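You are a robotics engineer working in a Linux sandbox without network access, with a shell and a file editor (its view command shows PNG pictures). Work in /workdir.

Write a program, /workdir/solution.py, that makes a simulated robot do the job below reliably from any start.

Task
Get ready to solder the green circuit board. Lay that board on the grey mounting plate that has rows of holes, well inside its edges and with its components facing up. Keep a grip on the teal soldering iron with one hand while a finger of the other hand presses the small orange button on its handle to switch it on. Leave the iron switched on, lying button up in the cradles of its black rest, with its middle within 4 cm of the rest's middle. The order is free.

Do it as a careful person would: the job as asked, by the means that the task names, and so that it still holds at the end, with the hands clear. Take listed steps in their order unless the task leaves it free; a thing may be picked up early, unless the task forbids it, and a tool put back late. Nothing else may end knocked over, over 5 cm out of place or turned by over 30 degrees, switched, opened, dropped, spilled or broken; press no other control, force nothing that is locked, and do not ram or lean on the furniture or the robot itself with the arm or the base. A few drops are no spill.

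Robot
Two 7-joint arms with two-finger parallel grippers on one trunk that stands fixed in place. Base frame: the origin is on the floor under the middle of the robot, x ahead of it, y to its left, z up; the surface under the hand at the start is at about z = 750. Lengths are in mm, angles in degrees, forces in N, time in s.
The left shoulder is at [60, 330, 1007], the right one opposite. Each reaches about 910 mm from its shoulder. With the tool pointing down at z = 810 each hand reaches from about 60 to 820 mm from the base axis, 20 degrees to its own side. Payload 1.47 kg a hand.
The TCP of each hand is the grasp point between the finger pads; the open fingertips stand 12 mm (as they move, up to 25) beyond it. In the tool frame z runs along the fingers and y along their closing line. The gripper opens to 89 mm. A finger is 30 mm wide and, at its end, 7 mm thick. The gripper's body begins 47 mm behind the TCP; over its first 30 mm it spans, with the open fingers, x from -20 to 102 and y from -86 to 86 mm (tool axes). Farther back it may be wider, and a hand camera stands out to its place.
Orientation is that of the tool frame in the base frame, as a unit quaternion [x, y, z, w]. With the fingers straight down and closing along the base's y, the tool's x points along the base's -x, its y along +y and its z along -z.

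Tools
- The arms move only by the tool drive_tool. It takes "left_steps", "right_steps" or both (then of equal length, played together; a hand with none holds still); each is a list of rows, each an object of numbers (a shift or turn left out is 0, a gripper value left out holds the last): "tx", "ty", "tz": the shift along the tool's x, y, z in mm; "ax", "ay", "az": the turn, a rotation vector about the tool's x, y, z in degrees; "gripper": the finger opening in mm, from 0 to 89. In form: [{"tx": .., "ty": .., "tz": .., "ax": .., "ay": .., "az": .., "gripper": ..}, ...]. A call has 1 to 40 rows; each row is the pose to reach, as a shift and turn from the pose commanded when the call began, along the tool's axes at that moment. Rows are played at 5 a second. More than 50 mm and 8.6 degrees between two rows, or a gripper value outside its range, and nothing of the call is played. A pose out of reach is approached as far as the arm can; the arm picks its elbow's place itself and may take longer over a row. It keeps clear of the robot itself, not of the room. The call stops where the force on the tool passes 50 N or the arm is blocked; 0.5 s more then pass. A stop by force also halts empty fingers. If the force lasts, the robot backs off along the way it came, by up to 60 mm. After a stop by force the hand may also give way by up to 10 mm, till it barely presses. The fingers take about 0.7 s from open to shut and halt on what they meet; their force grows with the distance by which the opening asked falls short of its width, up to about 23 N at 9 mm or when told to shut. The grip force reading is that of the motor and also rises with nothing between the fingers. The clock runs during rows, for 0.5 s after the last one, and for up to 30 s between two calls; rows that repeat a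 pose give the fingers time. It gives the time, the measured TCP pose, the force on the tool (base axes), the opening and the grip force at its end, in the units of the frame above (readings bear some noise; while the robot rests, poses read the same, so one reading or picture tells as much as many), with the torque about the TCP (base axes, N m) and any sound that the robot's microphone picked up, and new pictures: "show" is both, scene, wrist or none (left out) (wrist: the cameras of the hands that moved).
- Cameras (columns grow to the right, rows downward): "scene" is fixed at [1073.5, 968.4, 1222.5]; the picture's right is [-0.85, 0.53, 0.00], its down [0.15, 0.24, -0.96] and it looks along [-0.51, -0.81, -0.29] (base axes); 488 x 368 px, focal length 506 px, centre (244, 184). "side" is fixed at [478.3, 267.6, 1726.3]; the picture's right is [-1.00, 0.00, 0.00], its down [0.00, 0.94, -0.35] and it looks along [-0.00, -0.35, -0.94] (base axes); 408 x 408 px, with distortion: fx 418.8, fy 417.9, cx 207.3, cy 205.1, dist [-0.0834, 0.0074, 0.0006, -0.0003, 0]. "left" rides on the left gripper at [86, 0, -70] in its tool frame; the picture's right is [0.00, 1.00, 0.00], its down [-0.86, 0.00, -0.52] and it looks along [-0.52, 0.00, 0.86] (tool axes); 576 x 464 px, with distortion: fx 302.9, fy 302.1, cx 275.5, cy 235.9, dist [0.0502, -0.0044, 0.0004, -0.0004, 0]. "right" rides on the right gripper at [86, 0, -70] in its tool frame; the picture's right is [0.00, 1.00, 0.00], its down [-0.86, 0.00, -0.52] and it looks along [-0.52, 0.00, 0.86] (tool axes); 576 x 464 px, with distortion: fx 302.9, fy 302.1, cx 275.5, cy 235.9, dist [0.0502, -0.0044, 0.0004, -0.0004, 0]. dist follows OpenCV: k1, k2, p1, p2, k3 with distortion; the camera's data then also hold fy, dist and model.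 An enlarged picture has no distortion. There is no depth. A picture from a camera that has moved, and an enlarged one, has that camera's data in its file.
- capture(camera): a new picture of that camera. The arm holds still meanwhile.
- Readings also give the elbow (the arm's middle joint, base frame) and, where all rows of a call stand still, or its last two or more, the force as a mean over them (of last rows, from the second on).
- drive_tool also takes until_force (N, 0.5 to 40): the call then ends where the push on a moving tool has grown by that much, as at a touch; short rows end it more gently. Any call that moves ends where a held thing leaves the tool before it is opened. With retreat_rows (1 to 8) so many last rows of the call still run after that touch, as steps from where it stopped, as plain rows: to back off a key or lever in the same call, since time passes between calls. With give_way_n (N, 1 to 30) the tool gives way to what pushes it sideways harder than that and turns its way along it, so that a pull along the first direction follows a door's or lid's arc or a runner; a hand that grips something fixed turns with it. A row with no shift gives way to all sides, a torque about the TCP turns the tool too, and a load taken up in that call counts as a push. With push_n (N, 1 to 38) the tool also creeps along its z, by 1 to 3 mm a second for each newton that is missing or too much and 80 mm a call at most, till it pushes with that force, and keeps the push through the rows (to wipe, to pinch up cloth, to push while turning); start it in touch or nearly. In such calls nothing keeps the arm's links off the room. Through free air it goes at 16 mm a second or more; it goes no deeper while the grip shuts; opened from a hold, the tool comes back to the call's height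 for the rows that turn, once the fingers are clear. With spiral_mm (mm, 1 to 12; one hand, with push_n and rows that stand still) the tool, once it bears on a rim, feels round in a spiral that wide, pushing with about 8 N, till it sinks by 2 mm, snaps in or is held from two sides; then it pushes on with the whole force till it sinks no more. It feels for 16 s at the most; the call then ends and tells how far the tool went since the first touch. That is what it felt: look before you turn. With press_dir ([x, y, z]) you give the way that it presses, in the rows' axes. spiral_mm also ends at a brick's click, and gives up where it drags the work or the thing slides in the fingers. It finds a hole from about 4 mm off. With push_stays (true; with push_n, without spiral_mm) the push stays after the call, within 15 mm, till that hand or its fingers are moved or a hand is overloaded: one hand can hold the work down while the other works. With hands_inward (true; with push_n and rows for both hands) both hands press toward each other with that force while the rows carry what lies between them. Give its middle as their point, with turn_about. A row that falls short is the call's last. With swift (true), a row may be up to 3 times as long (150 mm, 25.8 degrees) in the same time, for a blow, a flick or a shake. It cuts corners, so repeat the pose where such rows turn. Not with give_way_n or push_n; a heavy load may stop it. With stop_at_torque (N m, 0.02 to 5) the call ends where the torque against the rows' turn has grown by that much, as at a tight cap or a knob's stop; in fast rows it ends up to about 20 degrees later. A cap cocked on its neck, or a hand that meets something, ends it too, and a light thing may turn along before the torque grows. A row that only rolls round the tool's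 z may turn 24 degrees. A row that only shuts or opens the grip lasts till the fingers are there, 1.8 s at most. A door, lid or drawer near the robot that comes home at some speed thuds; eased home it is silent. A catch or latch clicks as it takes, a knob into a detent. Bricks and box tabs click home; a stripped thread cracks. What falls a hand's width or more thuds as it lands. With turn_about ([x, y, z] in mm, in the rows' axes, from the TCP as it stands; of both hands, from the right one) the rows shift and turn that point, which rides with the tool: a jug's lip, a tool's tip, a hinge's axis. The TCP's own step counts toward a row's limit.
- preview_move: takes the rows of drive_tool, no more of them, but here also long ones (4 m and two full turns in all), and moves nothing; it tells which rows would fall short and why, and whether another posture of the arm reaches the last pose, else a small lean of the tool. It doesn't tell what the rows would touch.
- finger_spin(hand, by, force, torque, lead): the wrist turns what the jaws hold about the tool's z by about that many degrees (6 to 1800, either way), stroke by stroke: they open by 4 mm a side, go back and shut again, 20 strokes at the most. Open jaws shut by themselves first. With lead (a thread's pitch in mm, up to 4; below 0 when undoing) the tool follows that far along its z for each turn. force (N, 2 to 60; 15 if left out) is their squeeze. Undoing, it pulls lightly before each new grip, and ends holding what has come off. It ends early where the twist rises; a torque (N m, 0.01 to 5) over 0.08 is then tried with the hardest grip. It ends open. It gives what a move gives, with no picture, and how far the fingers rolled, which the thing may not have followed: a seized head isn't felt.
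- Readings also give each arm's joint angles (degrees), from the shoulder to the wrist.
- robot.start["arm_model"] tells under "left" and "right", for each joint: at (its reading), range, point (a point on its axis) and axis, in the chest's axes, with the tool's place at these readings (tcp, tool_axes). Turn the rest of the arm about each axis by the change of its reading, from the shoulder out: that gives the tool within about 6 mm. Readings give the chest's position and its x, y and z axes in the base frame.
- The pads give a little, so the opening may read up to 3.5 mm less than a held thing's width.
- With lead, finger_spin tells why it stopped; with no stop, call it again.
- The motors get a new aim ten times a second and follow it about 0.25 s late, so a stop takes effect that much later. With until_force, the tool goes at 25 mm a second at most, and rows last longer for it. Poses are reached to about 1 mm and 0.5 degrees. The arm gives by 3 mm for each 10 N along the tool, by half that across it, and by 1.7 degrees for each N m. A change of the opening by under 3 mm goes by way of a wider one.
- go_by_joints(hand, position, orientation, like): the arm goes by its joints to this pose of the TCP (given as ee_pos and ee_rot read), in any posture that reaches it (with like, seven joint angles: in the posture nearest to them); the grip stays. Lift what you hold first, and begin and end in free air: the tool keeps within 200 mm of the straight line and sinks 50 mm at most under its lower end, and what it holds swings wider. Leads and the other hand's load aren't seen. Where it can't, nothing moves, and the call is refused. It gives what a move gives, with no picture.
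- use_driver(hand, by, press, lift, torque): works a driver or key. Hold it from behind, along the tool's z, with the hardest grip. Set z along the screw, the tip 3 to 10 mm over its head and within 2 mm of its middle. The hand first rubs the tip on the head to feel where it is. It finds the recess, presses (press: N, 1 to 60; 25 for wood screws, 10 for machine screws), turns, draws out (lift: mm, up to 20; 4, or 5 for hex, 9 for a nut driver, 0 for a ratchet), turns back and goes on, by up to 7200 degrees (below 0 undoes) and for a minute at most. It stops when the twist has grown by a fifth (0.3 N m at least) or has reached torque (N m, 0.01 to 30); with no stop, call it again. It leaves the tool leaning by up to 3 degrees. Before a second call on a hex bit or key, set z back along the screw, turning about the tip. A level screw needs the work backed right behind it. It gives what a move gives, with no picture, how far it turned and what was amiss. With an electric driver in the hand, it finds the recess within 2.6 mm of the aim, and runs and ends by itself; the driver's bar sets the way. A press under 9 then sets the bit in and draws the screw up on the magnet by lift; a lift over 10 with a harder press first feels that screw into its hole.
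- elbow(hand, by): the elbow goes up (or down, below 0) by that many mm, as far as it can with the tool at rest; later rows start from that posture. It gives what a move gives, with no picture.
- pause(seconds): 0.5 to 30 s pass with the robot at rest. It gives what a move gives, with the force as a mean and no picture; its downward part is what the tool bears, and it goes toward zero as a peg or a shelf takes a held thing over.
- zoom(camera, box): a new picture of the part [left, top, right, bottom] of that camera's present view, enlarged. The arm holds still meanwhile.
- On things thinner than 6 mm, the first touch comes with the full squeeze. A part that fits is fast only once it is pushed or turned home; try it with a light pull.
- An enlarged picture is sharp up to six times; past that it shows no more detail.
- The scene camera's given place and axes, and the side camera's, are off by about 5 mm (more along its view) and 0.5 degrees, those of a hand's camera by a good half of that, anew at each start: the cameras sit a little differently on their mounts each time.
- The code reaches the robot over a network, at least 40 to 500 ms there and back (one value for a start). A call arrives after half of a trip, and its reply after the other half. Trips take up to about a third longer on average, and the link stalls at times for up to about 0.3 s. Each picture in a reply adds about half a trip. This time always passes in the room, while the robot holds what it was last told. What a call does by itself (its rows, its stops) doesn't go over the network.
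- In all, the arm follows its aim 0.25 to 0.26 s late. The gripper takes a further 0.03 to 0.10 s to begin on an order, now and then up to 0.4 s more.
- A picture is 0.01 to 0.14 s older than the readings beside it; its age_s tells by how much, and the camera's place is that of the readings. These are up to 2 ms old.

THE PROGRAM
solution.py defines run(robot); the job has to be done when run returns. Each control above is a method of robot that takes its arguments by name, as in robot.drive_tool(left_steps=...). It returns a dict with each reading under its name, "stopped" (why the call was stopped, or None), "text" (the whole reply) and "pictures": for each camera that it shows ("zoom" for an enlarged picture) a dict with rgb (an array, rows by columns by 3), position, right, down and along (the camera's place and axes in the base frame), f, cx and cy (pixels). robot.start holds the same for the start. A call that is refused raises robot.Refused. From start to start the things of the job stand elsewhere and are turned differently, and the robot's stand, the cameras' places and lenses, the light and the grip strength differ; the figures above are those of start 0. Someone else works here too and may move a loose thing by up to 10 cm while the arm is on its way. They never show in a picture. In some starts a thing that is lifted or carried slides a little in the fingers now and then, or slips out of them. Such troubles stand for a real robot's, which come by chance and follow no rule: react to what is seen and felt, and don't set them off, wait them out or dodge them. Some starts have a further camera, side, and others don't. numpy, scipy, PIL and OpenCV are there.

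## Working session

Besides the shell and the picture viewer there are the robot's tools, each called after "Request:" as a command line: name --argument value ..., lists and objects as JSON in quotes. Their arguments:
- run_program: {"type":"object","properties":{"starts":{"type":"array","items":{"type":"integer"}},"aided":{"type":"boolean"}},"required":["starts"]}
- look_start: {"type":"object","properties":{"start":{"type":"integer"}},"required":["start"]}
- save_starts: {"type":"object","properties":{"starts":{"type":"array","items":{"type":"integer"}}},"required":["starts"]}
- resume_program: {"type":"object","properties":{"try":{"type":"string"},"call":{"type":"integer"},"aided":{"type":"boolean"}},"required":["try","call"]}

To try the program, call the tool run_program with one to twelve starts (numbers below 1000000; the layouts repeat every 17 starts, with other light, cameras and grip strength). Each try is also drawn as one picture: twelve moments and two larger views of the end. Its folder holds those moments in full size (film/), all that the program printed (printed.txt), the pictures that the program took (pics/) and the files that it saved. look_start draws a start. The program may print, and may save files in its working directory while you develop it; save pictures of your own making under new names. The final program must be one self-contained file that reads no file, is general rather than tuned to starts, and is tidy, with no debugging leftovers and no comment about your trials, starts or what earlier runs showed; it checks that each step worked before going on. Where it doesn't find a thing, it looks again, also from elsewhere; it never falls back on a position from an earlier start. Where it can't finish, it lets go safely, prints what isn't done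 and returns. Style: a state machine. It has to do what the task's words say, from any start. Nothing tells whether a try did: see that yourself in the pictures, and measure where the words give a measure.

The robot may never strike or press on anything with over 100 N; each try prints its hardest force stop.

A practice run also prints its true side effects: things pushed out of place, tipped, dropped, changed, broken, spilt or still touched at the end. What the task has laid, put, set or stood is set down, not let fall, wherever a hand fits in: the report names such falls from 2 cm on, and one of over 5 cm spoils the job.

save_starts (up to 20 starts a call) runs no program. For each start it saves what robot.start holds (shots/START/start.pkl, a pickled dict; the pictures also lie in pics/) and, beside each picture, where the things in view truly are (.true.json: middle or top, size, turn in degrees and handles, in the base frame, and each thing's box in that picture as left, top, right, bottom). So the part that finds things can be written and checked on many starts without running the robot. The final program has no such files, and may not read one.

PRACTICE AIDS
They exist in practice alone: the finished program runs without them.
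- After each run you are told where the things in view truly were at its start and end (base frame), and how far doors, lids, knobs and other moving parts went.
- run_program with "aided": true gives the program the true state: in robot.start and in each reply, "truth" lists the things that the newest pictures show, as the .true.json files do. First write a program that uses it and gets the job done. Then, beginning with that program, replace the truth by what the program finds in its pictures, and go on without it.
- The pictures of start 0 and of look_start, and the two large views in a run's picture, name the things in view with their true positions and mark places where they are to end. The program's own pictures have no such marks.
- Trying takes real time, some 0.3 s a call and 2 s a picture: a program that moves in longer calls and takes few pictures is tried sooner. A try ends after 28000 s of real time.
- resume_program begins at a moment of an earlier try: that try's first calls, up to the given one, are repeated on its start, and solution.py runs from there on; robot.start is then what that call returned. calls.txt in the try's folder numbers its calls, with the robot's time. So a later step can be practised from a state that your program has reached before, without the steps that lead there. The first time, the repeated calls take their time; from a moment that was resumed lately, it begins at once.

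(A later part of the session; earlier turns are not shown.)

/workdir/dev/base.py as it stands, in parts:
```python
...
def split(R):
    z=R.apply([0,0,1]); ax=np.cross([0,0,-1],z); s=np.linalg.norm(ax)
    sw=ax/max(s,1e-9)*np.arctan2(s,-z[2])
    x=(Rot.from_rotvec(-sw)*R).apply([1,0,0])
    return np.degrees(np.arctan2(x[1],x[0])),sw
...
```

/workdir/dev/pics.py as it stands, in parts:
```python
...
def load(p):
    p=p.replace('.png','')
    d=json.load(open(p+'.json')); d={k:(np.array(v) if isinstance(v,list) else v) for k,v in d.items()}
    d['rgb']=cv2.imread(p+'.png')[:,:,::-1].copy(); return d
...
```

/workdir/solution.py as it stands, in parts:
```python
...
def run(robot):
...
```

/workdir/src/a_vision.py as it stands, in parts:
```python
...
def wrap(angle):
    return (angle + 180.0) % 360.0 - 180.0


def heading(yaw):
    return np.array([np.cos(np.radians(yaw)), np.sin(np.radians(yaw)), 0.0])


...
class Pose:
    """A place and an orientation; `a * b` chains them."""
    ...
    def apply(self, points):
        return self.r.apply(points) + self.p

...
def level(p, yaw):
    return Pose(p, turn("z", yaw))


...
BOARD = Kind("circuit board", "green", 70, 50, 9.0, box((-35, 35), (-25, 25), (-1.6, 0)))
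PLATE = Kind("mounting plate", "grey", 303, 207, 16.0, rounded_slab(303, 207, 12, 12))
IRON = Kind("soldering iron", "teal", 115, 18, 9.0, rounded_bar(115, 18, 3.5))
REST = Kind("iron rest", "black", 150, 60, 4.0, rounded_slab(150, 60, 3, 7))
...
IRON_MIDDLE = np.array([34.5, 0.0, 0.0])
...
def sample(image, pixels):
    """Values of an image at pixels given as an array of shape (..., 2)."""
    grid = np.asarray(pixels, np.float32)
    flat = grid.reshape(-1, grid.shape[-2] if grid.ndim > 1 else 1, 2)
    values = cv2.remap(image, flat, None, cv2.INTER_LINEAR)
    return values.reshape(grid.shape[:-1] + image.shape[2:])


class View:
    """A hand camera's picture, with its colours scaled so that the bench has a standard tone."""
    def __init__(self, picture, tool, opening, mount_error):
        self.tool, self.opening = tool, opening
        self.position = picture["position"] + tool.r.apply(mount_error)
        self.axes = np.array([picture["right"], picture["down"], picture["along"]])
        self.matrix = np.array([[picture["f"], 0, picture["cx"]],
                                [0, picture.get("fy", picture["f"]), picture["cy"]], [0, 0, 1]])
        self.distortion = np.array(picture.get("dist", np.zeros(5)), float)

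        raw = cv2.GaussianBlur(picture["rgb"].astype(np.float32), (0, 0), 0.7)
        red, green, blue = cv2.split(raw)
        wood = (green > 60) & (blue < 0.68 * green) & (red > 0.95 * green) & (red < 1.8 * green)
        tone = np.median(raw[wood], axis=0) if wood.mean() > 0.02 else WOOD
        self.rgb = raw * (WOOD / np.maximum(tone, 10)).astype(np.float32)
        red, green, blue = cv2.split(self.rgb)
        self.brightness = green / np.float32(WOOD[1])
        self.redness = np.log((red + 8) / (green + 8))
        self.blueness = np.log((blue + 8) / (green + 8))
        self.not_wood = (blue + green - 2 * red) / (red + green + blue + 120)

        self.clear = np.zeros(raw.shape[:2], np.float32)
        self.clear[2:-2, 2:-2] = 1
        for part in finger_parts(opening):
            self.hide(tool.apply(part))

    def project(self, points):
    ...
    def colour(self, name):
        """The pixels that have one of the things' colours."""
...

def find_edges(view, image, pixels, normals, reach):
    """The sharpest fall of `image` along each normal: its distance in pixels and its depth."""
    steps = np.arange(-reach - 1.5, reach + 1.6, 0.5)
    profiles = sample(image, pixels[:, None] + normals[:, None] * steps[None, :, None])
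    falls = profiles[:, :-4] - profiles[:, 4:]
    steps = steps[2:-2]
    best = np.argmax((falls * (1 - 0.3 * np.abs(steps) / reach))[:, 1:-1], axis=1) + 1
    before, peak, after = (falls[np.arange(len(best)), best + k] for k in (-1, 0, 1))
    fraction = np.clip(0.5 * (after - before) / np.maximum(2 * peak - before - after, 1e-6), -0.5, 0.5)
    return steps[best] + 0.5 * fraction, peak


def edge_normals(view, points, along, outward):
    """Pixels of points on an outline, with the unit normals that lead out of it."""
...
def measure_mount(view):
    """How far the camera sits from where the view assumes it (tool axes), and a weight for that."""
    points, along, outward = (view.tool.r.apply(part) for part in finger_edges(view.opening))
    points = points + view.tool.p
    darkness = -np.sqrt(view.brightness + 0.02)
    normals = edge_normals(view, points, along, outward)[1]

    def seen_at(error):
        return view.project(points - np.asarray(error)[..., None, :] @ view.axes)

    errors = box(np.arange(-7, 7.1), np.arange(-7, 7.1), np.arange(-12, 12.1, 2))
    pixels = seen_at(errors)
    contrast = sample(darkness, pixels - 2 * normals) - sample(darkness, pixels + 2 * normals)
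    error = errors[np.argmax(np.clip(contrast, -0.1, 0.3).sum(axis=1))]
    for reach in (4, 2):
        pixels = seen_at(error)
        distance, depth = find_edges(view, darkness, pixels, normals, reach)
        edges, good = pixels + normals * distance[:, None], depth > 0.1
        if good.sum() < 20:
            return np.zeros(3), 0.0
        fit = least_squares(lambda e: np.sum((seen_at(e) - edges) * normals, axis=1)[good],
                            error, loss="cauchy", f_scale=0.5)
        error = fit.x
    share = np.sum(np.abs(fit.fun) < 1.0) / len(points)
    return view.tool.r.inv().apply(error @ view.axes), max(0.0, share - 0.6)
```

```bash
cd /workdir; cat > src/b_find.py <<'E'


# ---------------------------------------------------------------------------- finding the things

FLAT = (30, 30, 0.1, 0.05, 0.05, 20)        # how far a fit may stray: shifts, then turns, in the thing's axes
LOOSE = (30, 30, 12, 8, 8, 20)
IN_HAND = (8, 0.5, 5, 0.3, 8, 0.3)


@dataclass
class Fit:
    pose: Pose
    match: float        # share of the visible outline that lies on an edge
    seen: float         # share of the outline that is visible
    spread: float       # expected error at the thing's ends

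    def good(self, spread=4.0):
        return self.match > 0.55 and self.spread < spread


def rough_places(view, kind, support, count=3):
    """The level poses at which a rectangle of the thing's size best covers its colour."""
    cell = max(2.0, kind.width / 20)
    xs, ys = np.arange(150, 1000, cell), np.arange(-700, 750, cell)
    plan = np.stack(np.meshgrid(xs, ys, [support + kind.height], indexing="ij"), axis=-1)[:, :, 0]
    pixels = view.project(plan)
    clear = sample(view.clear, pixels)
    evidence = clear * (2 * sample(view.colour(kind.colour).astype(np.float32), pixels) - 1)

    margin = 3 * cell
    reach = int(np.hypot(kind.length, kind.width) / 2 / cell) + 7
    dx, dy = np.mgrid[-reach:reach + 1, -reach:reach + 1] * cell
    best, best_yaw = np.full(clear.shape, -1.0), np.zeros(clear.shape)
    for yaw in range(0, 180, 4):
        cos, sin = heading(yaw)[:2]
        outside = np.maximum(np.abs(dx * cos + dy * sin) - kind.length / 2, np.abs(dy * cos - dx * sin) - kind.width / 2)
        inside, ring = outside < 0, (outside > cell) & (outside < cell + margin)
        inner = cv2.filter2D(evidence, -1, inside / inside.sum(), borderType=cv2.BORDER_CONSTANT)
        outer = cv2.filter2D(evidence, -1, ring / ring.sum(), borderType=cv2.BORDER_CONSTANT)
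        score = inner - 0.5 * outer
        best_yaw[score > best] = yaw
        best = np.maximum(best, score)

    places = []
    while len(places) < count and best.max() > 0.3:
        index = np.unravel_index(np.argmax(best), best.shape)
        places.append(level(plan[index], best_yaw[index]))
        best[np.linalg.norm(plan - plan[index], axis=-1) < kind.length / 2] = -1
    return places


def outline(view, kind, pose, count=120):
    """Points (thing's axes) spread over the outline that a view sees, with their pixels and normals."""
    rays = pose.apply(kind.corners) - view.position
    shadow = rays[:, :2] / np.maximum(-rays[:, 2:], 1.0)
    loop = kind.corners[cv2.convexHull(shadow.astype(np.float32) * 1000, returnPoints=False)[:, 0]]
    sides = np.roll(loop, -1, axis=0) - loop
    lengths = np.linalg.norm(sides, axis=1)
    way = (np.arange(count) + 0.5) * lengths.sum() / count
    side = np.searchsorted(np.cumsum(lengths), way)
    along = sides[side] / lengths[side, None]
    points = loop[side] + along * (way - (np.cumsum(lengths) - lengths)[side])[:, None]
    outward = 0.02 * (points - kind.corners.mean(axis=0))
    pixels, normals = edge_normals(view, pose.apply(points), pose.r.apply(along), pose.r.apply(outward))
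    visible = (sample(view.clear, pixels - 2 * normals) > 0.99) & (sample(view.clear, pixels + 2 * normals) > 0.99)
    return points[visible], pixels[visible], normals[visible], visible.mean()


def fit_outline(views, kind, start, freedom):
    """Move a pose until the thing's outline lies on the edges in the views."""
    def pose_at(change):
        return start * Pose(change[:3], Rotation.from_rotvec(change[3:], degrees=True))

    def misses(change):
        pose = pose_at(change)
        return np.concatenate([np.sum((view.project(pose.apply(points)) - edges) * normals, axis=1)
                               for view, points, edges, normals in found])

    change, prior = np.zeros(6), np.diag(1.0 / np.square(freedom))
    for reach in (14, 8, 4, 3):
        found, sharp, seen = [], [], 0.0
        for view in views:
            points, pixels, normals, share = outline(view, kind, pose_at(change))
            if len(points) >= 10:
                distance, depth = find_edges(view.not_wood, pixels, normals, reach)
                found.append((view, points, pixels + normals * distance[:, None], normals))
                sharp.append(depth > 0.05)
                seen = max(seen, share)
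        if not found:
            return Fit(start, 0.0, 0.0, np.inf)
        sharp = np.concatenate(sharp)
        for _ in range(5):
            miss = misses(change)
            slopes = np.array([(misses(change + 0.05 * step) - miss) / 0.05 for step in np.eye(6)]).T
            weights = 0.5 * sharp / (1 + (miss * 4 / reach) ** 2) ** 2
            normal = slopes.T @ (slopes * weights[:, None]) + prior
            change = change - np.linalg.solve(normal, slopes.T @ (weights * miss) + prior @ change)
    errors = np.sqrt(np.diag(np.linalg.inv(normal)))
    spread = np.linalg.norm(np.r_[errors[:3], np.radians(errors[4:]) * kind.length / 2])
    return Fit(pose_at(change), np.mean(sharp & (np.abs(misses(change)) < 1.5)), seen, spread)
E
sed -i 's/def find_edges(view, image/def find_edges(image/; s/find_edges(view, darkness/find_edges(darkness/' src/a_vision.py
cat > dev/lib.py <<'E'
import glob,json,pickle,time,sys,os
_src=''.join(open(f).read() for f in sorted(glob.glob('/workdir/src/*.py')))
exec(compile(_src,'sol','exec'))
np.set_printoptions(suppress=True,linewidth=200)
def start_truth(s):
    T={}
    for f in glob.glob(f'/workdir/shots/{s}/pics/*.true.json'):
        for t in json.load(open(f))['things']: T[(t['name'],'top' in t)]=t
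    return truth_poses(T)
def truth_poses(T):
    if isinstance(T,list): T={(t['name'],'top' in t):t for t in T}
    o={}
    if ('circuit board',False) in T: t=T['circuit board',False]; o[BOARD]=level(np.add(t['centre'],(0,0,-1)),t['yaw'])
    if ('mounting plate',True) in T: t=T['mounting plate',True]; o[PLATE]=level(t['top'],t['yaw'])
    if ('soldering iron',False) in T: t=T['soldering iron',False]; o[IRON]=level(t['centre'],t['yaw']+90)*Pose(-IRON_MIDDLE)
    if ('iron rest',False) in T: t=T['iron rest',False]; o[REST]=level(np.add(t['centre'],(0,0,-13)),t['yaw']+90)
    return o
def start_view(s,h,cal=True):
    d=pickle.load(open(f'/workdir/shots/{s}/start.pkl','rb'))
    a=(d['pictures'][h],Pose(d[h+'_ee_pos'],Rotation.from_quat(d[h+'_ee_rot'])),d[h+'_grip_width'])
    v=View(*a,np.zeros(3))
    if cal: v=View(*a,measure_mount(v)[0])
    v.raw=d['pictures'][h]['rgb']
    return v
def draw(im,v,kind,pose,col=(255,0,255),k=1):
    for p in outline(v,kind,pose)[1]: cv2.circle(im,tuple(np.rint((p+.5)*k-.5).astype(int)),0 if k==1 else 1,col,-1)
E
cat > dev/t1.py <<'E'
exec(open('dev/lib.py').read())
ims=[]
for s in map(int,sys.argv[1:]):
    for h in ('left','right'):
        v=start_view(s,h); im=(v.raw*0.5).astype(np.uint8)
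        for n,c in (('grey',(200,200,200)),('black',(90,0,120)),('green',(0,255,0)),('teal',(0,200,255))): im[v.colour(n)]=c
        im[v.clear==0]=v.raw[v.clear==0]//2+np.uint8([100,0,0])
        ims.append(im)
cv2.imwrite('dev/v.png',np.vstack([np.hstack(ims[i:i+4]) for i in range(0,len(ims),4)])[::,::,::-1])
E
python3 dev/t1.py 0 1 2 3 4 5
```

```text
(no output)
```

View /workdir/dev/v.png

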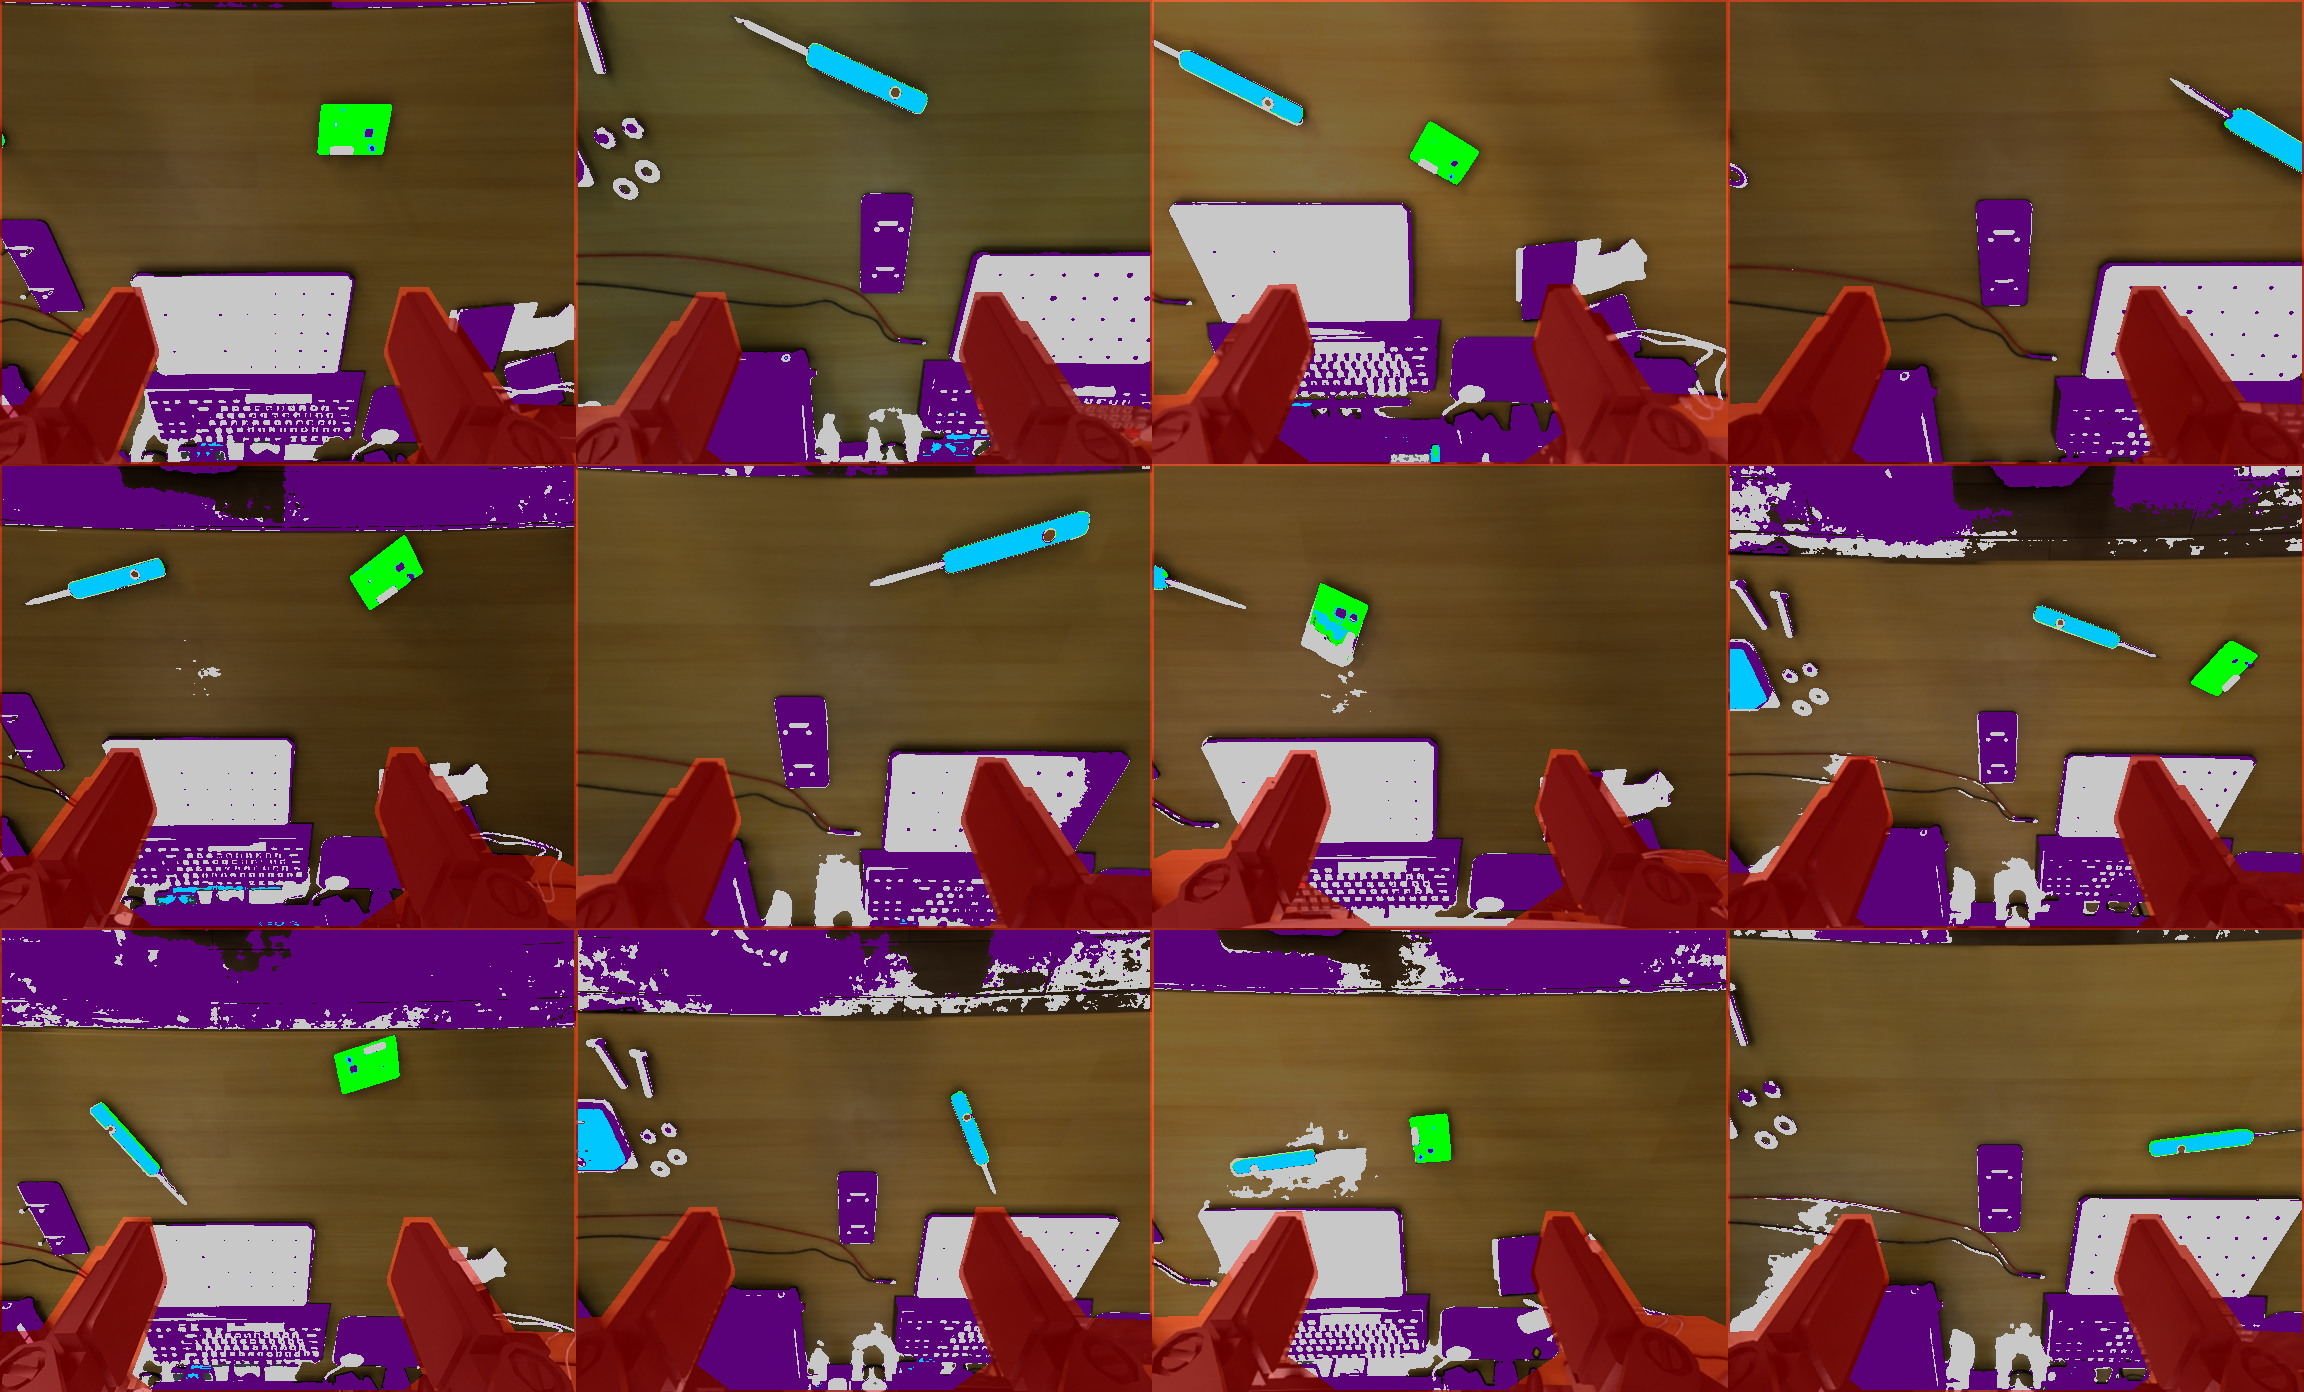

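```bash
cd /workdir; cat > dev/t2.py <<'E'
exec(open('dev/lib.py').read())
A=[]
for s in range(17):
    T=start_truth(s)
    for h in ('left','right'):
        v=start_view(s,h); line=f'{s}{h[0]} '
        for k in (BOARD,IRON,REST,PLATE):
            t=time.time()
            line+=' | '+k.name.split()[-1]
            for p in rough_places(v,k,BENCH_Z):
                f=fit_outline([v],k,p,FLAT)
                e=f.pose.p-T[k].p
                if np.linalg.norm(e)<20:
                    line+=f' ({e[0]:.1f},{e[1]:.1f},{wrap(2*(f.pose.yaw-T[k].yaw))/2:.1f}) m{f.match:.2f} s{f.seen:.1f} {f.spread:.1f}'
                    g=fit_outline([v],k,f.pose,(30,30,12,.1,.1,20))
                    if f.good() and f.seen>.9: A.append((k.name,*(v.axes@e),g.pose.p[2]-T[k].p[2],f.match,g.match))
                elif f.match>.4: line+=f' FALSE m{f.match:.2f} s{f.seen:.1f} {f.spread:.1f}'
        print(line)
for k in (BOARD,IRON,REST,PLATE):
    a=np.array([x[1:] for x in A if x[0]==k.name]); 
    if len(a): print(k.name,len(a),a.mean(0).round(2),a.std(0).round(2))
E
time python3 dev/t2.py
```

```text
0l  | board (0.4,0.1,-0.5) m0.61 s1.0 0.5 | iron | rest (0.6,-1.9,-0.1) m0.59 s0.9 0.8 | plate (-0.2,-5.4,0.3) m0.58 s0.8 1.0
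0r  | board | iron (-0.6,-0.6,0.7) m0.88 s1.0 0.6 FALSE m0.42 s1.0 0.7 | rest (-0.6,-1.4,1.7) m0.60 s1.0 0.8 FALSE m0.43 s0.9 1.5 | plate (-3.4,-1.3,0.1) m0.74 s0.5 1.1
1l  | board (2.5,-0.5,-0.6) m0.63 s1.0 0.6 | iron (-1.2,-2.7,1.4) m0.68 s1.0 0.7 | rest FALSE m0.46 s1.0 1.5 FALSE m0.49 s0.7 1.2 | plate (1.7,-2.6,-0.3) m0.55 s0.9 0.9
1r  | board | iron (-1.4,0.6,1.6) m0.83 s0.7 0.8 FALSE m0.67 s0.3 3.4 | rest (1.8,1.7,0.5) m0.50 s1.0 0.7 FALSE m0.43 s1.0 1.3 | plate (-0.9,1.9,0.4) m0.73 s0.6 1.0
2l  | board (1.3,-0.1,-0.3) m0.82 s1.0 0.6 | iron (-0.1,-2.7,-0.3) m0.88 s1.0 0.8 FALSE m0.47 s1.0 1.6 | rest (-0.3,-0.9,-0.4) m0.61 s0.8 1.1 | plate (3.9,-3.0,1.5) m0.46 s0.8 1.6 FALSE m0.74 s0.4 5.8
2r  | board | iron (0.1,1.3,-0.7) m0.84 s1.0 0.6 FALSE m0.45 s1.0 1.7 | rest (0.9,-0.7,-2.1) m0.53 s1.0 0.9 | plate (-0.2,-9.9,-0.0) m0.55 s0.8 1.0
3l  | board (-0.3,1.1,-0.4) m0.99 s1.0 0.5 | iron | rest FALSE m0.48 s0.8 1.9 FALSE m0.47 s1.0 1.5 | plate (-0.5,-0.1,0.0) m0.57 s0.8 1.0
3r  | board (2.3,0.6,-0.5) m0.68 s1.0 0.7 | iron (1.0,2.7,-0.6) m0.90 s1.0 0.8 FALSE m0.44 s1.0 1.7 | rest (1.6,-0.3,-2.5) m0.62 s1.0 1.1 | plate (1.5,0.3,-0.3) m0.57 s0.8 1.3 FALSE m0.49 s0.3 5.0
4l  | board (-0.5,0.2,1.3) m0.94 s1.0 0.6 | iron (0.6,1.5,-0.2) m0.52 s1.0 0.9 | rest (-0.5,1.6,0.0) m0.53 s1.0 1.0 | plate (-0.5,-0.7,0.4) m0.57 s0.7 1.5 FALSE m0.72 s0.4 1.8
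4r  | board | iron (-0.5,0.9,1.1) m0.80 s1.0 1.0 FALSE m0.53 s1.0 1.7 | rest (-0.8,-2.5,-0.3) m0.51 s1.0 1.0 FALSE m0.45 s1.0 1.8 | plate (-2.5,-10.1,0.3) m0.55 s0.7 1.3 FALSE m0.67 s0.4 5.7
5l  | board (-1.2,0.4,0.7) m0.93 s1.0 0.7 | iron (-1.9,-2.7,0.5) m0.83 s1.0 1.1 FALSE m0.48 s1.0 1.8 | rest FALSE m0.54 s0.9 1.4 FALSE m0.49 s1.0 1.8 FALSE m0.57 s0.6 5.1 | plate FALSE m0.57 s0.7 1.5
5r  | board | iron (1.2,0.8,-0.5) m0.82 s1.0 0.9 | rest (2.8,-1.0,-1.6) m0.64 s1.0 0.9 FALSE m0.47 s1.0 1.5 | plate (2.2,-0.1,0.1) m0.62 s0.8 1.0 FALSE m0.47 s0.3 29.9
6l  | board (1.3,-0.1,0.5) m0.82 s1.0 0.7 | iron (1.5,1.3,-3.2) m0.61 s1.0 1.0 | rest (3.0,2.5,-3.0) m0.49 s1.0 1.1 FALSE m0.47 s1.0 1.6 FALSE m0.45 s1.0 1.7 | plate (9.5,-1.5,-0.2) m0.60 s0.8 1.2
6r  | board | iron (-0.8,-0.7,2.3) m0.55 s1.0 1.0 FALSE m0.57 s0.7 1.0 FALSE m0.55 s0.4 2.3 | rest (0.4,-0.6,1.9) m0.55 s1.0 0.9 FALSE m0.44 s1.0 1.4 | plate (-1.2,0.9,0.1) m0.64 s0.4 1.8
7l  | board (2.3,-0.6,-0.2) m0.72 s1.0 0.6 | iron (2.5,-3.4,0.4) m0.84 s1.0 0.9 | rest FALSE m0.44 s1.0 2.0 (-1.1,-2.3,-0.1) m0.87 s0.6 1.2 | plate (3.1,-0.3,0.3) m0.60 s0.7 1.3 FALSE m0.55 s0.3 5.0
7r  | board | iron (-0.6,1.1,0.3) m0.87 s1.0 0.8 | rest (2.2,0.1,-1.9) m0.70 s1.0 1.0 | plate (-0.2,1.4,0.6) m0.57 s0.7 1.3 FALSE m0.60 s0.4 2.5
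8l  | board (1.3,0.1,2.0) m0.82 s1.0 0.6 | iron (2.3,1.9,-3.3) m0.63 s0.6 1.0 | rest FALSE m0.45 s1.0 1.5 FALSE m0.70 s0.6 1.2 | plate (10.2,1.4,0.0) m0.56 s0.9 0.9
8r  | board | iron (-0.6,-2.4,-2.3) m0.70 s0.7 0.8 | rest (2.6,-0.3,-1.5) m0.58 s1.0 0.9 FALSE m0.59 s0.7 1.6 | plate (0.7,-6.9,0.8) m0.54 s0.9 1.0
9l  | board (-1.2,2.0,-0.3) m0.93 s1.0 0.6 | iron | rest (-0.3,7.3,-0.1) m0.52 s1.0 0.9 FALSE m0.48 s0.8 2.0 | plate (-1.2,-2.7,0.2) m0.56 s0.8 1.1
9r  | board (0.9,-0.6,0.1) m0.93 s0.5 0.6 | iron (0.2,0.3,-0.5) m0.59 s0.6 0.7 FALSE m0.47 s0.6 1.3 | rest (2.4,0.3,-0.1) m0.57 s0.9 0.7 FALSE m0.47 s1.0 1.8 FALSE m0.45 s1.0 1.3 | plate
10l  | board (2.2,-1.4,1.8) m0.86 s1.0 0.8 | iron (0.9,-3.7,-0.7) m0.55 s1.0 0.7 | rest (-2.2,-4.2,-0.4) m0.83 s0.6 1.2 FALSE m0.47 s1.0 1.9 | plate (2.6,-2.3,-0.0) m0.61 s0.7 1.3 FALSE m0.69 s0.4 29.7
10r  | board | iron (-2.3,-0.4,0.6) m0.61 s0.8 0.7 FALSE m0.72 s0.4 1.9 | rest (-1.9,0.1,1.7) m0.58 s1.0 0.9 FALSE m0.50 s0.9 1.6 | plate (-3.3,-0.5,0.0) m0.59 s0.8 1.0
11l  | board (-0.9,-0.5,0.3) m0.88 s1.0 0.6 | iron (0.6,-4.3,-0.1) m0.85 s1.0 0.8 FALSE m0.50 s1.0 1.6 | rest FALSE m0.47 s1.0 1.7 | plate (10.7,-2.1,-0.4) m0.58 s0.8 1.0
11r  | board (0.1,-2.6,-0.1) m0.99 s1.0 0.8 | iron (1.1,-5.6,-0.2) m0.84 s1.0 0.9 FALSE m0.69 s0.6 2.3 | rest (1.5,-2.6,-0.7) m0.82 s1.0 1.1 FALSE m0.57 s0.6 2.3 | plate (-0.5,-11.5,0.4) m0.56 s0.8 1.2
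12l  | board (1.1,-2.3,-0.2) m0.84 s1.0 0.9 | iron (-0.0,0.1,-2.1) m0.78 s0.7 1.0 FALSE m0.79 s0.4 1.5 | rest (0.5,1.4,2.8) m0.56 s0.9 1.4 FALSE m0.47 s1.0 2.0 | plate FALSE m0.59 s0.5 1.8
12r  | board | iron (-1.9,0.1,0.4) m0.73 s0.3 1.8 | rest (1.6,-3.0,-0.2) m0.51 s1.0 0.7 FALSE m0.45 s1.0 1.2 | plate FALSE m0.42 s0.4 3.8
13l  | board (1.6,1.2,0.0) m0.99 s1.0 0.7 | iron (2.4,1.7,0.4) m0.62 s1.0 1.0 FALSE m0.42 s1.0 1.7 | rest (2.3,2.6,2.6) m0.63 s0.8 1.2 | plate (3.1,-1.7,0.3) m0.58 s0.8 1.3
13r  | board (2.2,-0.4,0.1) m0.68 s1.0 0.6 | iron (1.7,0.4,-1.6) m0.76 s1.0 1.1 FALSE m0.47 s1.0 1.2 FALSE m0.87 s0.3 1.7 | rest (2.0,-2.5,-0.3) m0.53 s1.0 0.9 FALSE m0.47 s1.0 1.5 | plate (1.6,-8.1,0.5) m0.58 s0.8 1.2
14l  | board (0.8,0.3,0.3) m0.73 s1.0 0.4 | iron | rest FALSE m0.45 s1.0 1.5 | plate (2.1,0.4,0.2) m0.61 s0.8 0.8
14r  | board | iron (-0.5,-2.6,0.2) m0.54 s0.9 0.7 FALSE m0.67 s0.5 1.1 | rest (1.0,-2.6,-0.1) m0.52 s1.0 0.8 FALSE m0.48 s0.9 1.4 | plate (-0.4,-0.4,-0.1) m0.64 s0.7 1.0
15l  | board (-0.8,-0.9,0.4) m0.97 s1.0 0.5 FALSE m0.66 s0.6 0.9 | iron | rest FALSE m0.47 s1.0 1.6 FALSE m0.52 s1.0 1.4 | plate (0.6,-3.0,0.1) m0.74 s0.6 1.0
15r  | board | iron (-1.2,1.1,-0.0) m0.78 s1.0 0.7 FALSE m0.45 s0.7 1.7 FALSE m0.41 s1.0 1.5 | rest (-1.0,-2.0,-0.1) m0.51 s1.0 0.8 FALSE m0.47 s1.0 1.4 | plate (-1.6,-0.2,-0.1) m0.65 s0.7 1.0 FALSE m0.42 s0.3 10.3
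16l  | board (0.1,-0.8,-0.0) m0.95 s1.0 0.7 | iron | rest (-0.4,-0.2,-0.2) m0.61 s0.9 1.0 FALSE m0.48 s0.8 2.2 | plate (0.1,-2.4,0.2) m0.60 s0.7 1.4
16r  | board | iron (0.3,-1.2,-2.3) m0.67 s0.6 0.9 FALSE m0.53 s0.6 1.0 | rest (3.4,0.5,-0.1) m0.53 s1.0 0.7 FALSE m0.43 s1.0 1.5 FALSE m0.47 s1.0 1.3 | plate
circuit board 20 [ -0.2    0.62   0.38 -10.36   0.84   0.99] [1.06 1.05 0.63 3.36 0.12 0.04]
soldering iron 16 [ -0.67   0.32   0.19 -14.61   0.8    0.98] [2.42 1.1  0.66 3.32 0.09 0.07]
iron rest 7 [ -0.77   0.99   0.6  -15.35   0.65   0.99] [0.92 1.38 0.83 2.46 0.08 0.01]
real	8m2.176s
user	8m0.118s
sys	0m2.300s
```

```bash
cd /workdir; python3 - <<'E'
s=open('src/b_find.py').read()
i=s.index('def rough_places'); j=s.index('def outline(')
s=s[:i]+'''def rough_places(view, kind, support, count=3):
    """The level poses at which a rectangle of the thing's size best covers its colour."""
    cell = max(3.0, kind.width / 15)
    xs, ys = np.arange(150, 1000, cell), np.arange(-700, 750, cell)
    plan = np.stack(np.meshgrid(xs, ys, [support + kind.height], indexing="ij"), axis=-1)[:, :, 0]
    pixels = view.project(plan)
    evidence = sample(view.clear * (2 * view.colour(kind.colour).astype(np.float32) - 1), pixels)

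    reach = int(np.hypot(kind.length, kind.width) / 2 / cell) + 5
    dx, dy = np.mgrid[-reach:reach + 1, -reach:reach + 1] * cell
    yaws, scores = np.arange(0, 180, 5), []
    for yaw in yaws:
        cos, sin = heading(yaw)[:2]
        outside = np.maximum(np.abs(dx * cos + dy * sin) - kind.length / 2, np.abs(dy * cos - dx * sin) - kind.width / 2)
        inside, ring = outside < 0, (outside > cell) & (outside < 4 * cell)
        template = (inside / inside.sum() - 0.5 * ring / ring.sum()).astype(np.float32)
        scores.append(cv2.matchTemplate(np.pad(evidence, reach), template, cv2.TM_CCORR))
    best, best_yaw = np.max(scores, axis=0), yaws[np.argmax(scores, axis=0)]

    places = []
    while len(places) < count and best.max() > 0.4:
        index = np.unravel_index(np.argmax(best), best.shape)
        places.append(level(plan[index], best_yaw[index]))
        best[np.linalg.norm(plan - plan[index], axis=-1) < kind.length * 0.7] = -1
    return places


'''+s[j:]
open('src/b_find.py','w').write(s)
s=open('src/a_vision.py').read()
s=s.replace("self.not_wood = (blue + green - 2 * red) / (red + green + blue + 120)","self.not_wood = (blue + green - 2 * red) / 500")
open('src/a_vision.py','w').write(s)
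E
cat > dev/t3.py <<'E'
exec(open('dev/lib.py').read())
import cProfile
v=start_view(0,'right')
cProfile.run('p=rough_places(v,IRON,750)[0]; fit_outline([v],IRON,p,FLAT)',sort='tottime')
E
python3 dev/t3.py | head -20
```

```text
         9843 function calls (9835 primitive calls) in 0.435 seconds

   Ordered by: internal time

   ncalls  tottime  percall  cumtime  percall filename:lineno(function)
      242    0.164    0.001    0.164    0.001 {method 'reduce' of 'numpy.ufunc' objects}
        6    0.115    0.019    0.115    0.019 {method 'argmax' of 'numpy.ndarray' objects}
       36    0.085    0.002    0.085    0.002 {matchTemplate}
      154    0.019    0.000    0.024    0.000 sol:170(project)
        1    0.012    0.012    0.407    0.407 sol:291(rough_places)
        1    0.005    0.005    0.120    0.120 fromnumeric.py:41(_wrapit)
      295    0.003    0.000    0.003    0.000 sol:45(apply)
      155    0.003    0.000    0.003    0.000 shape_base.py:380(stack)
       36    0.003    0.000    0.003    0.000 _arraypad_impl.py:85(_pad_simple)
       10    0.002    0.000    0.005    0.001 _linalg.py:2623(norm)
      146    0.002    0.000    0.005    0.000 sol:337(pose_at)
        1    0.002    0.002    0.028    0.028 sol:335(fit_outline)
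      146    0.002    0.000    0.003    0.000 sol:42(__mul__)
       36    0.001    0.000    0.001    0.000 sol:23(heading)
      141    0.001    0.000    0.020    0.000 sol:340(misses)
```

```bash
cd /workdir; python3 - <<'E'
s=open('src/b_find.py').read()
s=s.replace('''    yaws, scores = np.arange(0, 180, 5), []
    for yaw in yaws:
''','''    best, best_yaw = np.zeros_like(evidence), np.zeros_like(evidence)
    for yaw in range(0, 180, 5):
''').replace('''        scores.append(cv2.matchTemplate(np.pad(evidence, reach), template, cv2.TM_CCORR))
    best, best_yaw = np.max(scores, axis=0), yaws[np.argmax(scores, axis=0)]
''','''        score = cv2.matchTemplate(np.pad(evidence, reach), template, cv2.TM_CCORR)
        best_yaw[score > best] = yaw
        np.maximum(best, score, out=best)
''')
open('src/b_find.py','w').write(s)
E
time python3 dev/t2.py
```

```text
0l  | board (0.1,-1.0,-0.3) m1.00 s1.0 0.4 | iron | rest (-1.1,0.3,0.1) m1.00 s0.9 0.8 | plate (-1.9,-3.6,-0.0) m0.58 s0.8 1.0
0r  | board | iron (-0.6,-0.6,0.5) m0.91 s1.0 0.6 | rest (-2.0,-1.8,0.4) m0.99 s1.0 0.7 FALSE m0.47 s0.6 10.8 FALSE m0.50 s1.0 1.3 | plate (-4.3,-2.9,0.1) m0.73 s0.6 1.1
1l  | board (1.3,-1.3,-0.3) m1.00 s1.0 0.5 | iron (-1.1,-3.1,0.2) m0.78 s1.0 0.7 | rest FALSE m0.45 s1.0 1.5 FALSE m0.58 s0.7 1.1 | plate (-0.1,-1.7,-0.3) m0.57 s0.9 0.8
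1r  | board | iron (-1.7,-0.2,1.7) m0.86 s0.7 0.8 | rest (0.4,-0.2,0.2) m1.00 s1.0 0.6 FALSE m0.46 s1.0 1.3 FALSE m0.47 s1.0 1.2 | plate (-2.5,0.8,0.4) m0.74 s0.6 1.0
2l  | board (0.4,0.1,0.2) m0.99 s1.0 0.5 | iron (-0.4,-1.4,-0.2) m0.91 s1.0 0.8 | rest (-2.9,1.7,-0.2) m1.00 s0.8 1.0 | plate (-2.6,-1.2,-0.4) m0.63 s0.8 1.1
2r  | board | iron (0.1,1.0,-0.6) m0.88 s1.0 0.6 | rest (-1.2,-0.6,-0.4) m1.00 s1.0 0.7 FALSE m0.41 s0.7 6.6 | plate (-1.3,-1.6,-0.2) m0.58 s0.8 0.9
3l  | board (-0.5,1.0,0.2) m1.00 s1.0 0.4 | iron | rest FALSE m0.48 s0.8 2.0 FALSE m0.46 s1.0 1.5 | plate (-2.4,0.3,-0.1) m0.58 s0.8 0.9
3r  | board (1.4,0.7,0.0) m0.90 s1.0 0.6 | iron (0.8,2.1,-0.6) m0.93 s1.0 0.8 | rest (-0.7,0.0,-0.2) m1.00 s1.0 0.9 | plate (0.1,-0.7,-0.5) m0.62 s0.8 1.1
4l  | board (-0.8,0.3,-0.1) m0.99 s1.0 0.5 | iron (-0.5,2.9,0.2) m0.93 s1.0 0.8 | rest (-2.9,4.4,0.1) m1.00 s1.0 0.9 FALSE m0.48 s0.8 2.6 | plate (-3.7,-0.2,-0.1) m0.61 s0.7 1.2 FALSE m0.71 s0.4 5.6
4r  | board | iron (-1.1,0.4,0.6) m0.92 s1.0 0.9 | rest (-2.9,-0.3,-0.1) m1.00 s1.0 0.9 FALSE m0.46 s1.0 1.6 | plate (-4.6,-0.9,0.0) m0.59 s0.8 1.2 FALSE m0.69 s0.4 5.6
5l  | board (-1.9,-0.1,-0.2) m1.00 s1.0 0.6 | iron (-2.3,-1.0,0.4) m0.86 s1.0 0.9 | rest FALSE m0.69 s0.8 1.2 FALSE m0.45 s1.0 1.9 FALSE m0.58 s0.6 2.7 | plate (-4.4,0.5,0.1) m0.61 s0.8 1.1 FALSE m0.80 s0.4 5.4
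5r  | board | iron (0.9,-0.3,-0.7) m0.92 s1.0 0.8 | rest (1.0,-0.9,-0.1) m1.00 s1.0 0.7 FALSE m0.47 s1.0 1.4 FALSE m0.46 s0.8 2.1 | plate (0.8,-8.1,-0.0) m0.56 s0.8 1.1
6l  | board (0.5,0.4,0.7) m1.00 s1.0 0.6 | iron (1.1,2.2,-0.9) m0.93 s1.0 0.9 | rest (0.3,2.7,-0.0) m1.00 s1.0 0.8 FALSE m0.47 s1.0 1.7 | plate (-0.9,-0.2,-0.1) m0.60 s0.8 1.1
6r  | board | iron (-0.8,-0.7,1.9) m0.73 s1.0 0.9 FALSE m0.61 s0.7 0.9 | rest (-1.3,-0.7,0.3) m0.97 s1.0 0.8 FALSE m0.46 s1.0 1.4 FALSE m0.51 s0.9 1.4 | plate (-2.2,-1.1,0.1) m0.64 s0.4 1.7
7l  | board (1.3,-0.9,0.1) m1.00 s1.0 0.5 | iron (1.5,1.0,0.8) m0.92 s1.0 1.1 | rest FALSE m0.45 s1.0 1.9 | plate FALSE m0.44 s0.9 1.5 FALSE m0.76 s0.3 5.2
7r  | board | iron (-0.7,0.4,-0.1) m0.88 s1.0 0.8 | rest (-0.0,0.3,0.0) m1.00 s1.0 0.8 FALSE m0.44 s1.0 2.1 | plate (-2.5,0.4,0.3) m0.61 s0.7 1.2 FALSE m0.69 s0.4 5.9
8l  | board (0.7,0.0,0.6) m1.00 s1.0 0.5 | iron (2.3,1.8,-1.7) m0.93 s0.6 0.9 | rest FALSE m0.45 s1.0 1.5 FALSE m0.70 s0.6 1.3 | plate (11.2,9.6,0.0) m0.53 s0.9 1.0
8r  | board | iron (-0.5,-2.5,-1.6) m0.86 s0.7 0.8 | rest (0.7,-0.3,0.1) m1.00 s1.0 0.6 FALSE m0.59 s0.7 1.6 | plate (-0.7,-0.1,0.3) m0.57 s0.9 0.9
9l  | board (-1.6,2.2,-0.2) m0.99 s1.0 0.5 | iron | rest (-2.3,4.4,-0.1) m0.88 s1.0 0.8 FALSE m0.48 s0.8 1.9 | plate (-3.0,-1.1,-0.1) m0.58 s0.8 1.0
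9r  | board (1.3,-0.8,-0.0) m1.00 s0.5 0.6 | iron (0.3,0.6,-0.4) m0.67 s0.6 0.7 | rest (0.5,-1.3,0.1) m0.99 s0.9 0.6 FALSE m0.47 s1.0 1.8 | plate
10l  | board (1.3,-1.6,0.4) m1.00 s1.0 0.6 | iron (1.0,-1.6,-1.1) m0.86 s1.0 0.6 | rest FALSE m0.46 s1.0 1.9 | plate FALSE m0.77 s0.4 2.1 FALSE m0.41 s0.9 2.3
10r  | board | iron (-2.7,-0.7,0.2) m0.84 s0.8 0.7 | rest (-3.7,-0.5,0.0) m0.98 s1.0 0.8 FALSE m0.47 s0.9 1.6 | plate (-4.5,-11.3,-0.2) m0.56 s0.8 1.1
11l  | board (-0.7,-0.9,0.3) m0.88 s1.0 0.6 | iron (0.3,-2.8,0.2) m0.88 s1.0 0.8 | rest FALSE m0.44 s1.0 1.7 | plate (-1.3,-1.7,-0.0) m0.60 s0.8 0.9
11r  | board (-0.2,-2.9,0.3) m1.00 s1.0 0.6 | iron (-0.1,-2.2,-0.3) m0.88 s1.0 0.8 | rest (-0.5,-1.8,-0.1) m1.00 s1.0 0.7 FALSE m0.44 s1.0 2.1 FALSE m0.46 s1.0 1.6 | plate (-1.8,-11.3,0.1) m0.54 s0.8 1.1
12l  | board (0.9,-1.4,-0.0) m1.00 s1.0 0.7 | iron (-0.6,0.7,-1.3) m0.98 s0.7 0.9 | rest (-2.2,1.6,-0.3) m1.00 s0.9 1.0 FALSE m0.47 s1.0 2.0 | plate FALSE m0.60 s0.5 2.4
12r  | board | iron (-2.2,-0.9,2.8) m0.87 s0.3 2.0 | rest (0.5,-1.2,0.1) m1.00 s1.0 0.6 FALSE m0.41 s0.9 1.5 FALSE m0.63 s0.6 2.3 | plate
13l  | board (1.1,0.9,-0.3) m1.00 s1.0 0.5 | iron (1.2,2.0,-0.1) m0.93 s1.0 0.9 | rest (0.3,2.8,0.0) m1.00 s0.8 0.9 | plate (-0.3,-0.1,-0.0) m0.59 s0.8 1.1 FALSE m0.41 s1.0 2.5 FALSE m0.77 s0.4 2.3
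13r  | board (1.5,-1.2,-0.1) m1.00 s1.0 0.5 | iron (1.5,-0.0,-1.1) m0.89 s1.0 1.0 | rest (0.2,-0.7,-0.2) m1.00 s1.0 0.7 FALSE m0.47 s1.0 1.5 | plate (-0.1,-8.1,-0.0) m0.58 s0.8 1.1
14l  | board (-0.0,0.5,0.2) m1.00 s1.0 0.4 | iron | rest FALSE m0.45 s1.0 1.5 | plate (0.5,0.6,0.1) m0.62 s0.8 0.8
14r  | board | iron (-0.5,-2.5,0.2) m0.56 s0.9 0.7 | rest (-0.8,-1.2,-0.1) m1.00 s1.0 0.6 FALSE m0.47 s1.0 1.4 FALSE m0.50 s0.9 1.4 | plate (-1.6,-1.6,-0.1) m0.64 s0.7 0.9
15l  | board (-0.9,-1.5,0.0) m1.00 s1.0 0.3 | iron | rest FALSE m0.44 s1.0 1.6 FALSE m0.46 s1.0 1.5 | plate (-1.0,-2.8,0.3) m0.74 s0.6 1.1
15r  | board | iron (-1.1,0.5,-0.2) m0.90 s1.0 0.7 | rest (-2.7,-0.3,-0.1) m1.00 s1.0 0.7 FALSE m0.47 s1.0 1.4 | plate (-3.0,-10.7,-0.3) m0.54 s0.8 1.1
16l  | board (-0.1,-0.2,0.5) m1.00 s1.0 0.5 | iron | rest (-2.6,2.4,-0.1) m1.00 s0.9 0.8 FALSE m0.48 s0.8 2.3 | plate (-2.1,-1.6,-0.1) m0.59 s0.7 1.3 FALSE m0.79 s0.3 30.0
16r  | board | iron (1.1,-0.9,-0.3) m0.64 s0.6 0.7 | rest (1.8,-1.1,0.0) m1.00 s1.0 0.6 FALSE m0.42 s1.0 1.8 FALSE m0.56 s0.5 30.0 | plate
circuit board 20 [-0.33  0.16  0.1  -4.27  0.99  0.99] [1.13 0.85 0.51 1.46 0.03 0.04]
soldering iron 19 [ -0.06  -0.02  -0.01 -12.77   0.89   0.99] [1.66 0.9  0.55 2.7  0.05 0.01]
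iron rest 19 [ 0.01 -0.74 -0.44 -5.24  0.99  1.  ] [1.77 1.28 0.77 1.93 0.03 0.  ]
real	0m20.443s
user	0m20.275s
sys	0m0.442s
```

```bash
cd /workdir; cat > dev/t4.py <<'E'
exec(open('dev/lib.py').read())
ims=[]
for s,h in ((0,'right'),(2,'right'),(14,'right'),(7,'right')):
    v=start_view(s,h); T=start_truth(s)
    f=fit_outline([v],IRON,T[IRON],FLAT)
    k=6; im=cv2.resize(v.raw,None,fx=k,fy=k,interpolation=cv2.INTER_CUBIC); draw(im,v,IRON,f.pose,k=k)
    for p in (BUTTON,LAMP): cv2.circle(im,tuple(np.rint((v.project(f.pose.apply(p))+.5)*k).astype(int)),3,(255,255,255),-1)
    c=(v.project(f.pose.p)*k).astype(int); im=cv2.copyMakeBorder(im,600,600,600,600,0); ims.append(im[c[1]+350:c[1]+850,c[0]+100:c[0]+1100])
cv2.imwrite('dev/v.png',np.vstack([np.hstack(ims[i:i+2]) for i in range(0,len(ims),2)])[::,::,::-1])
E
python3 dev/t4.py
```

```text
(no output)
```

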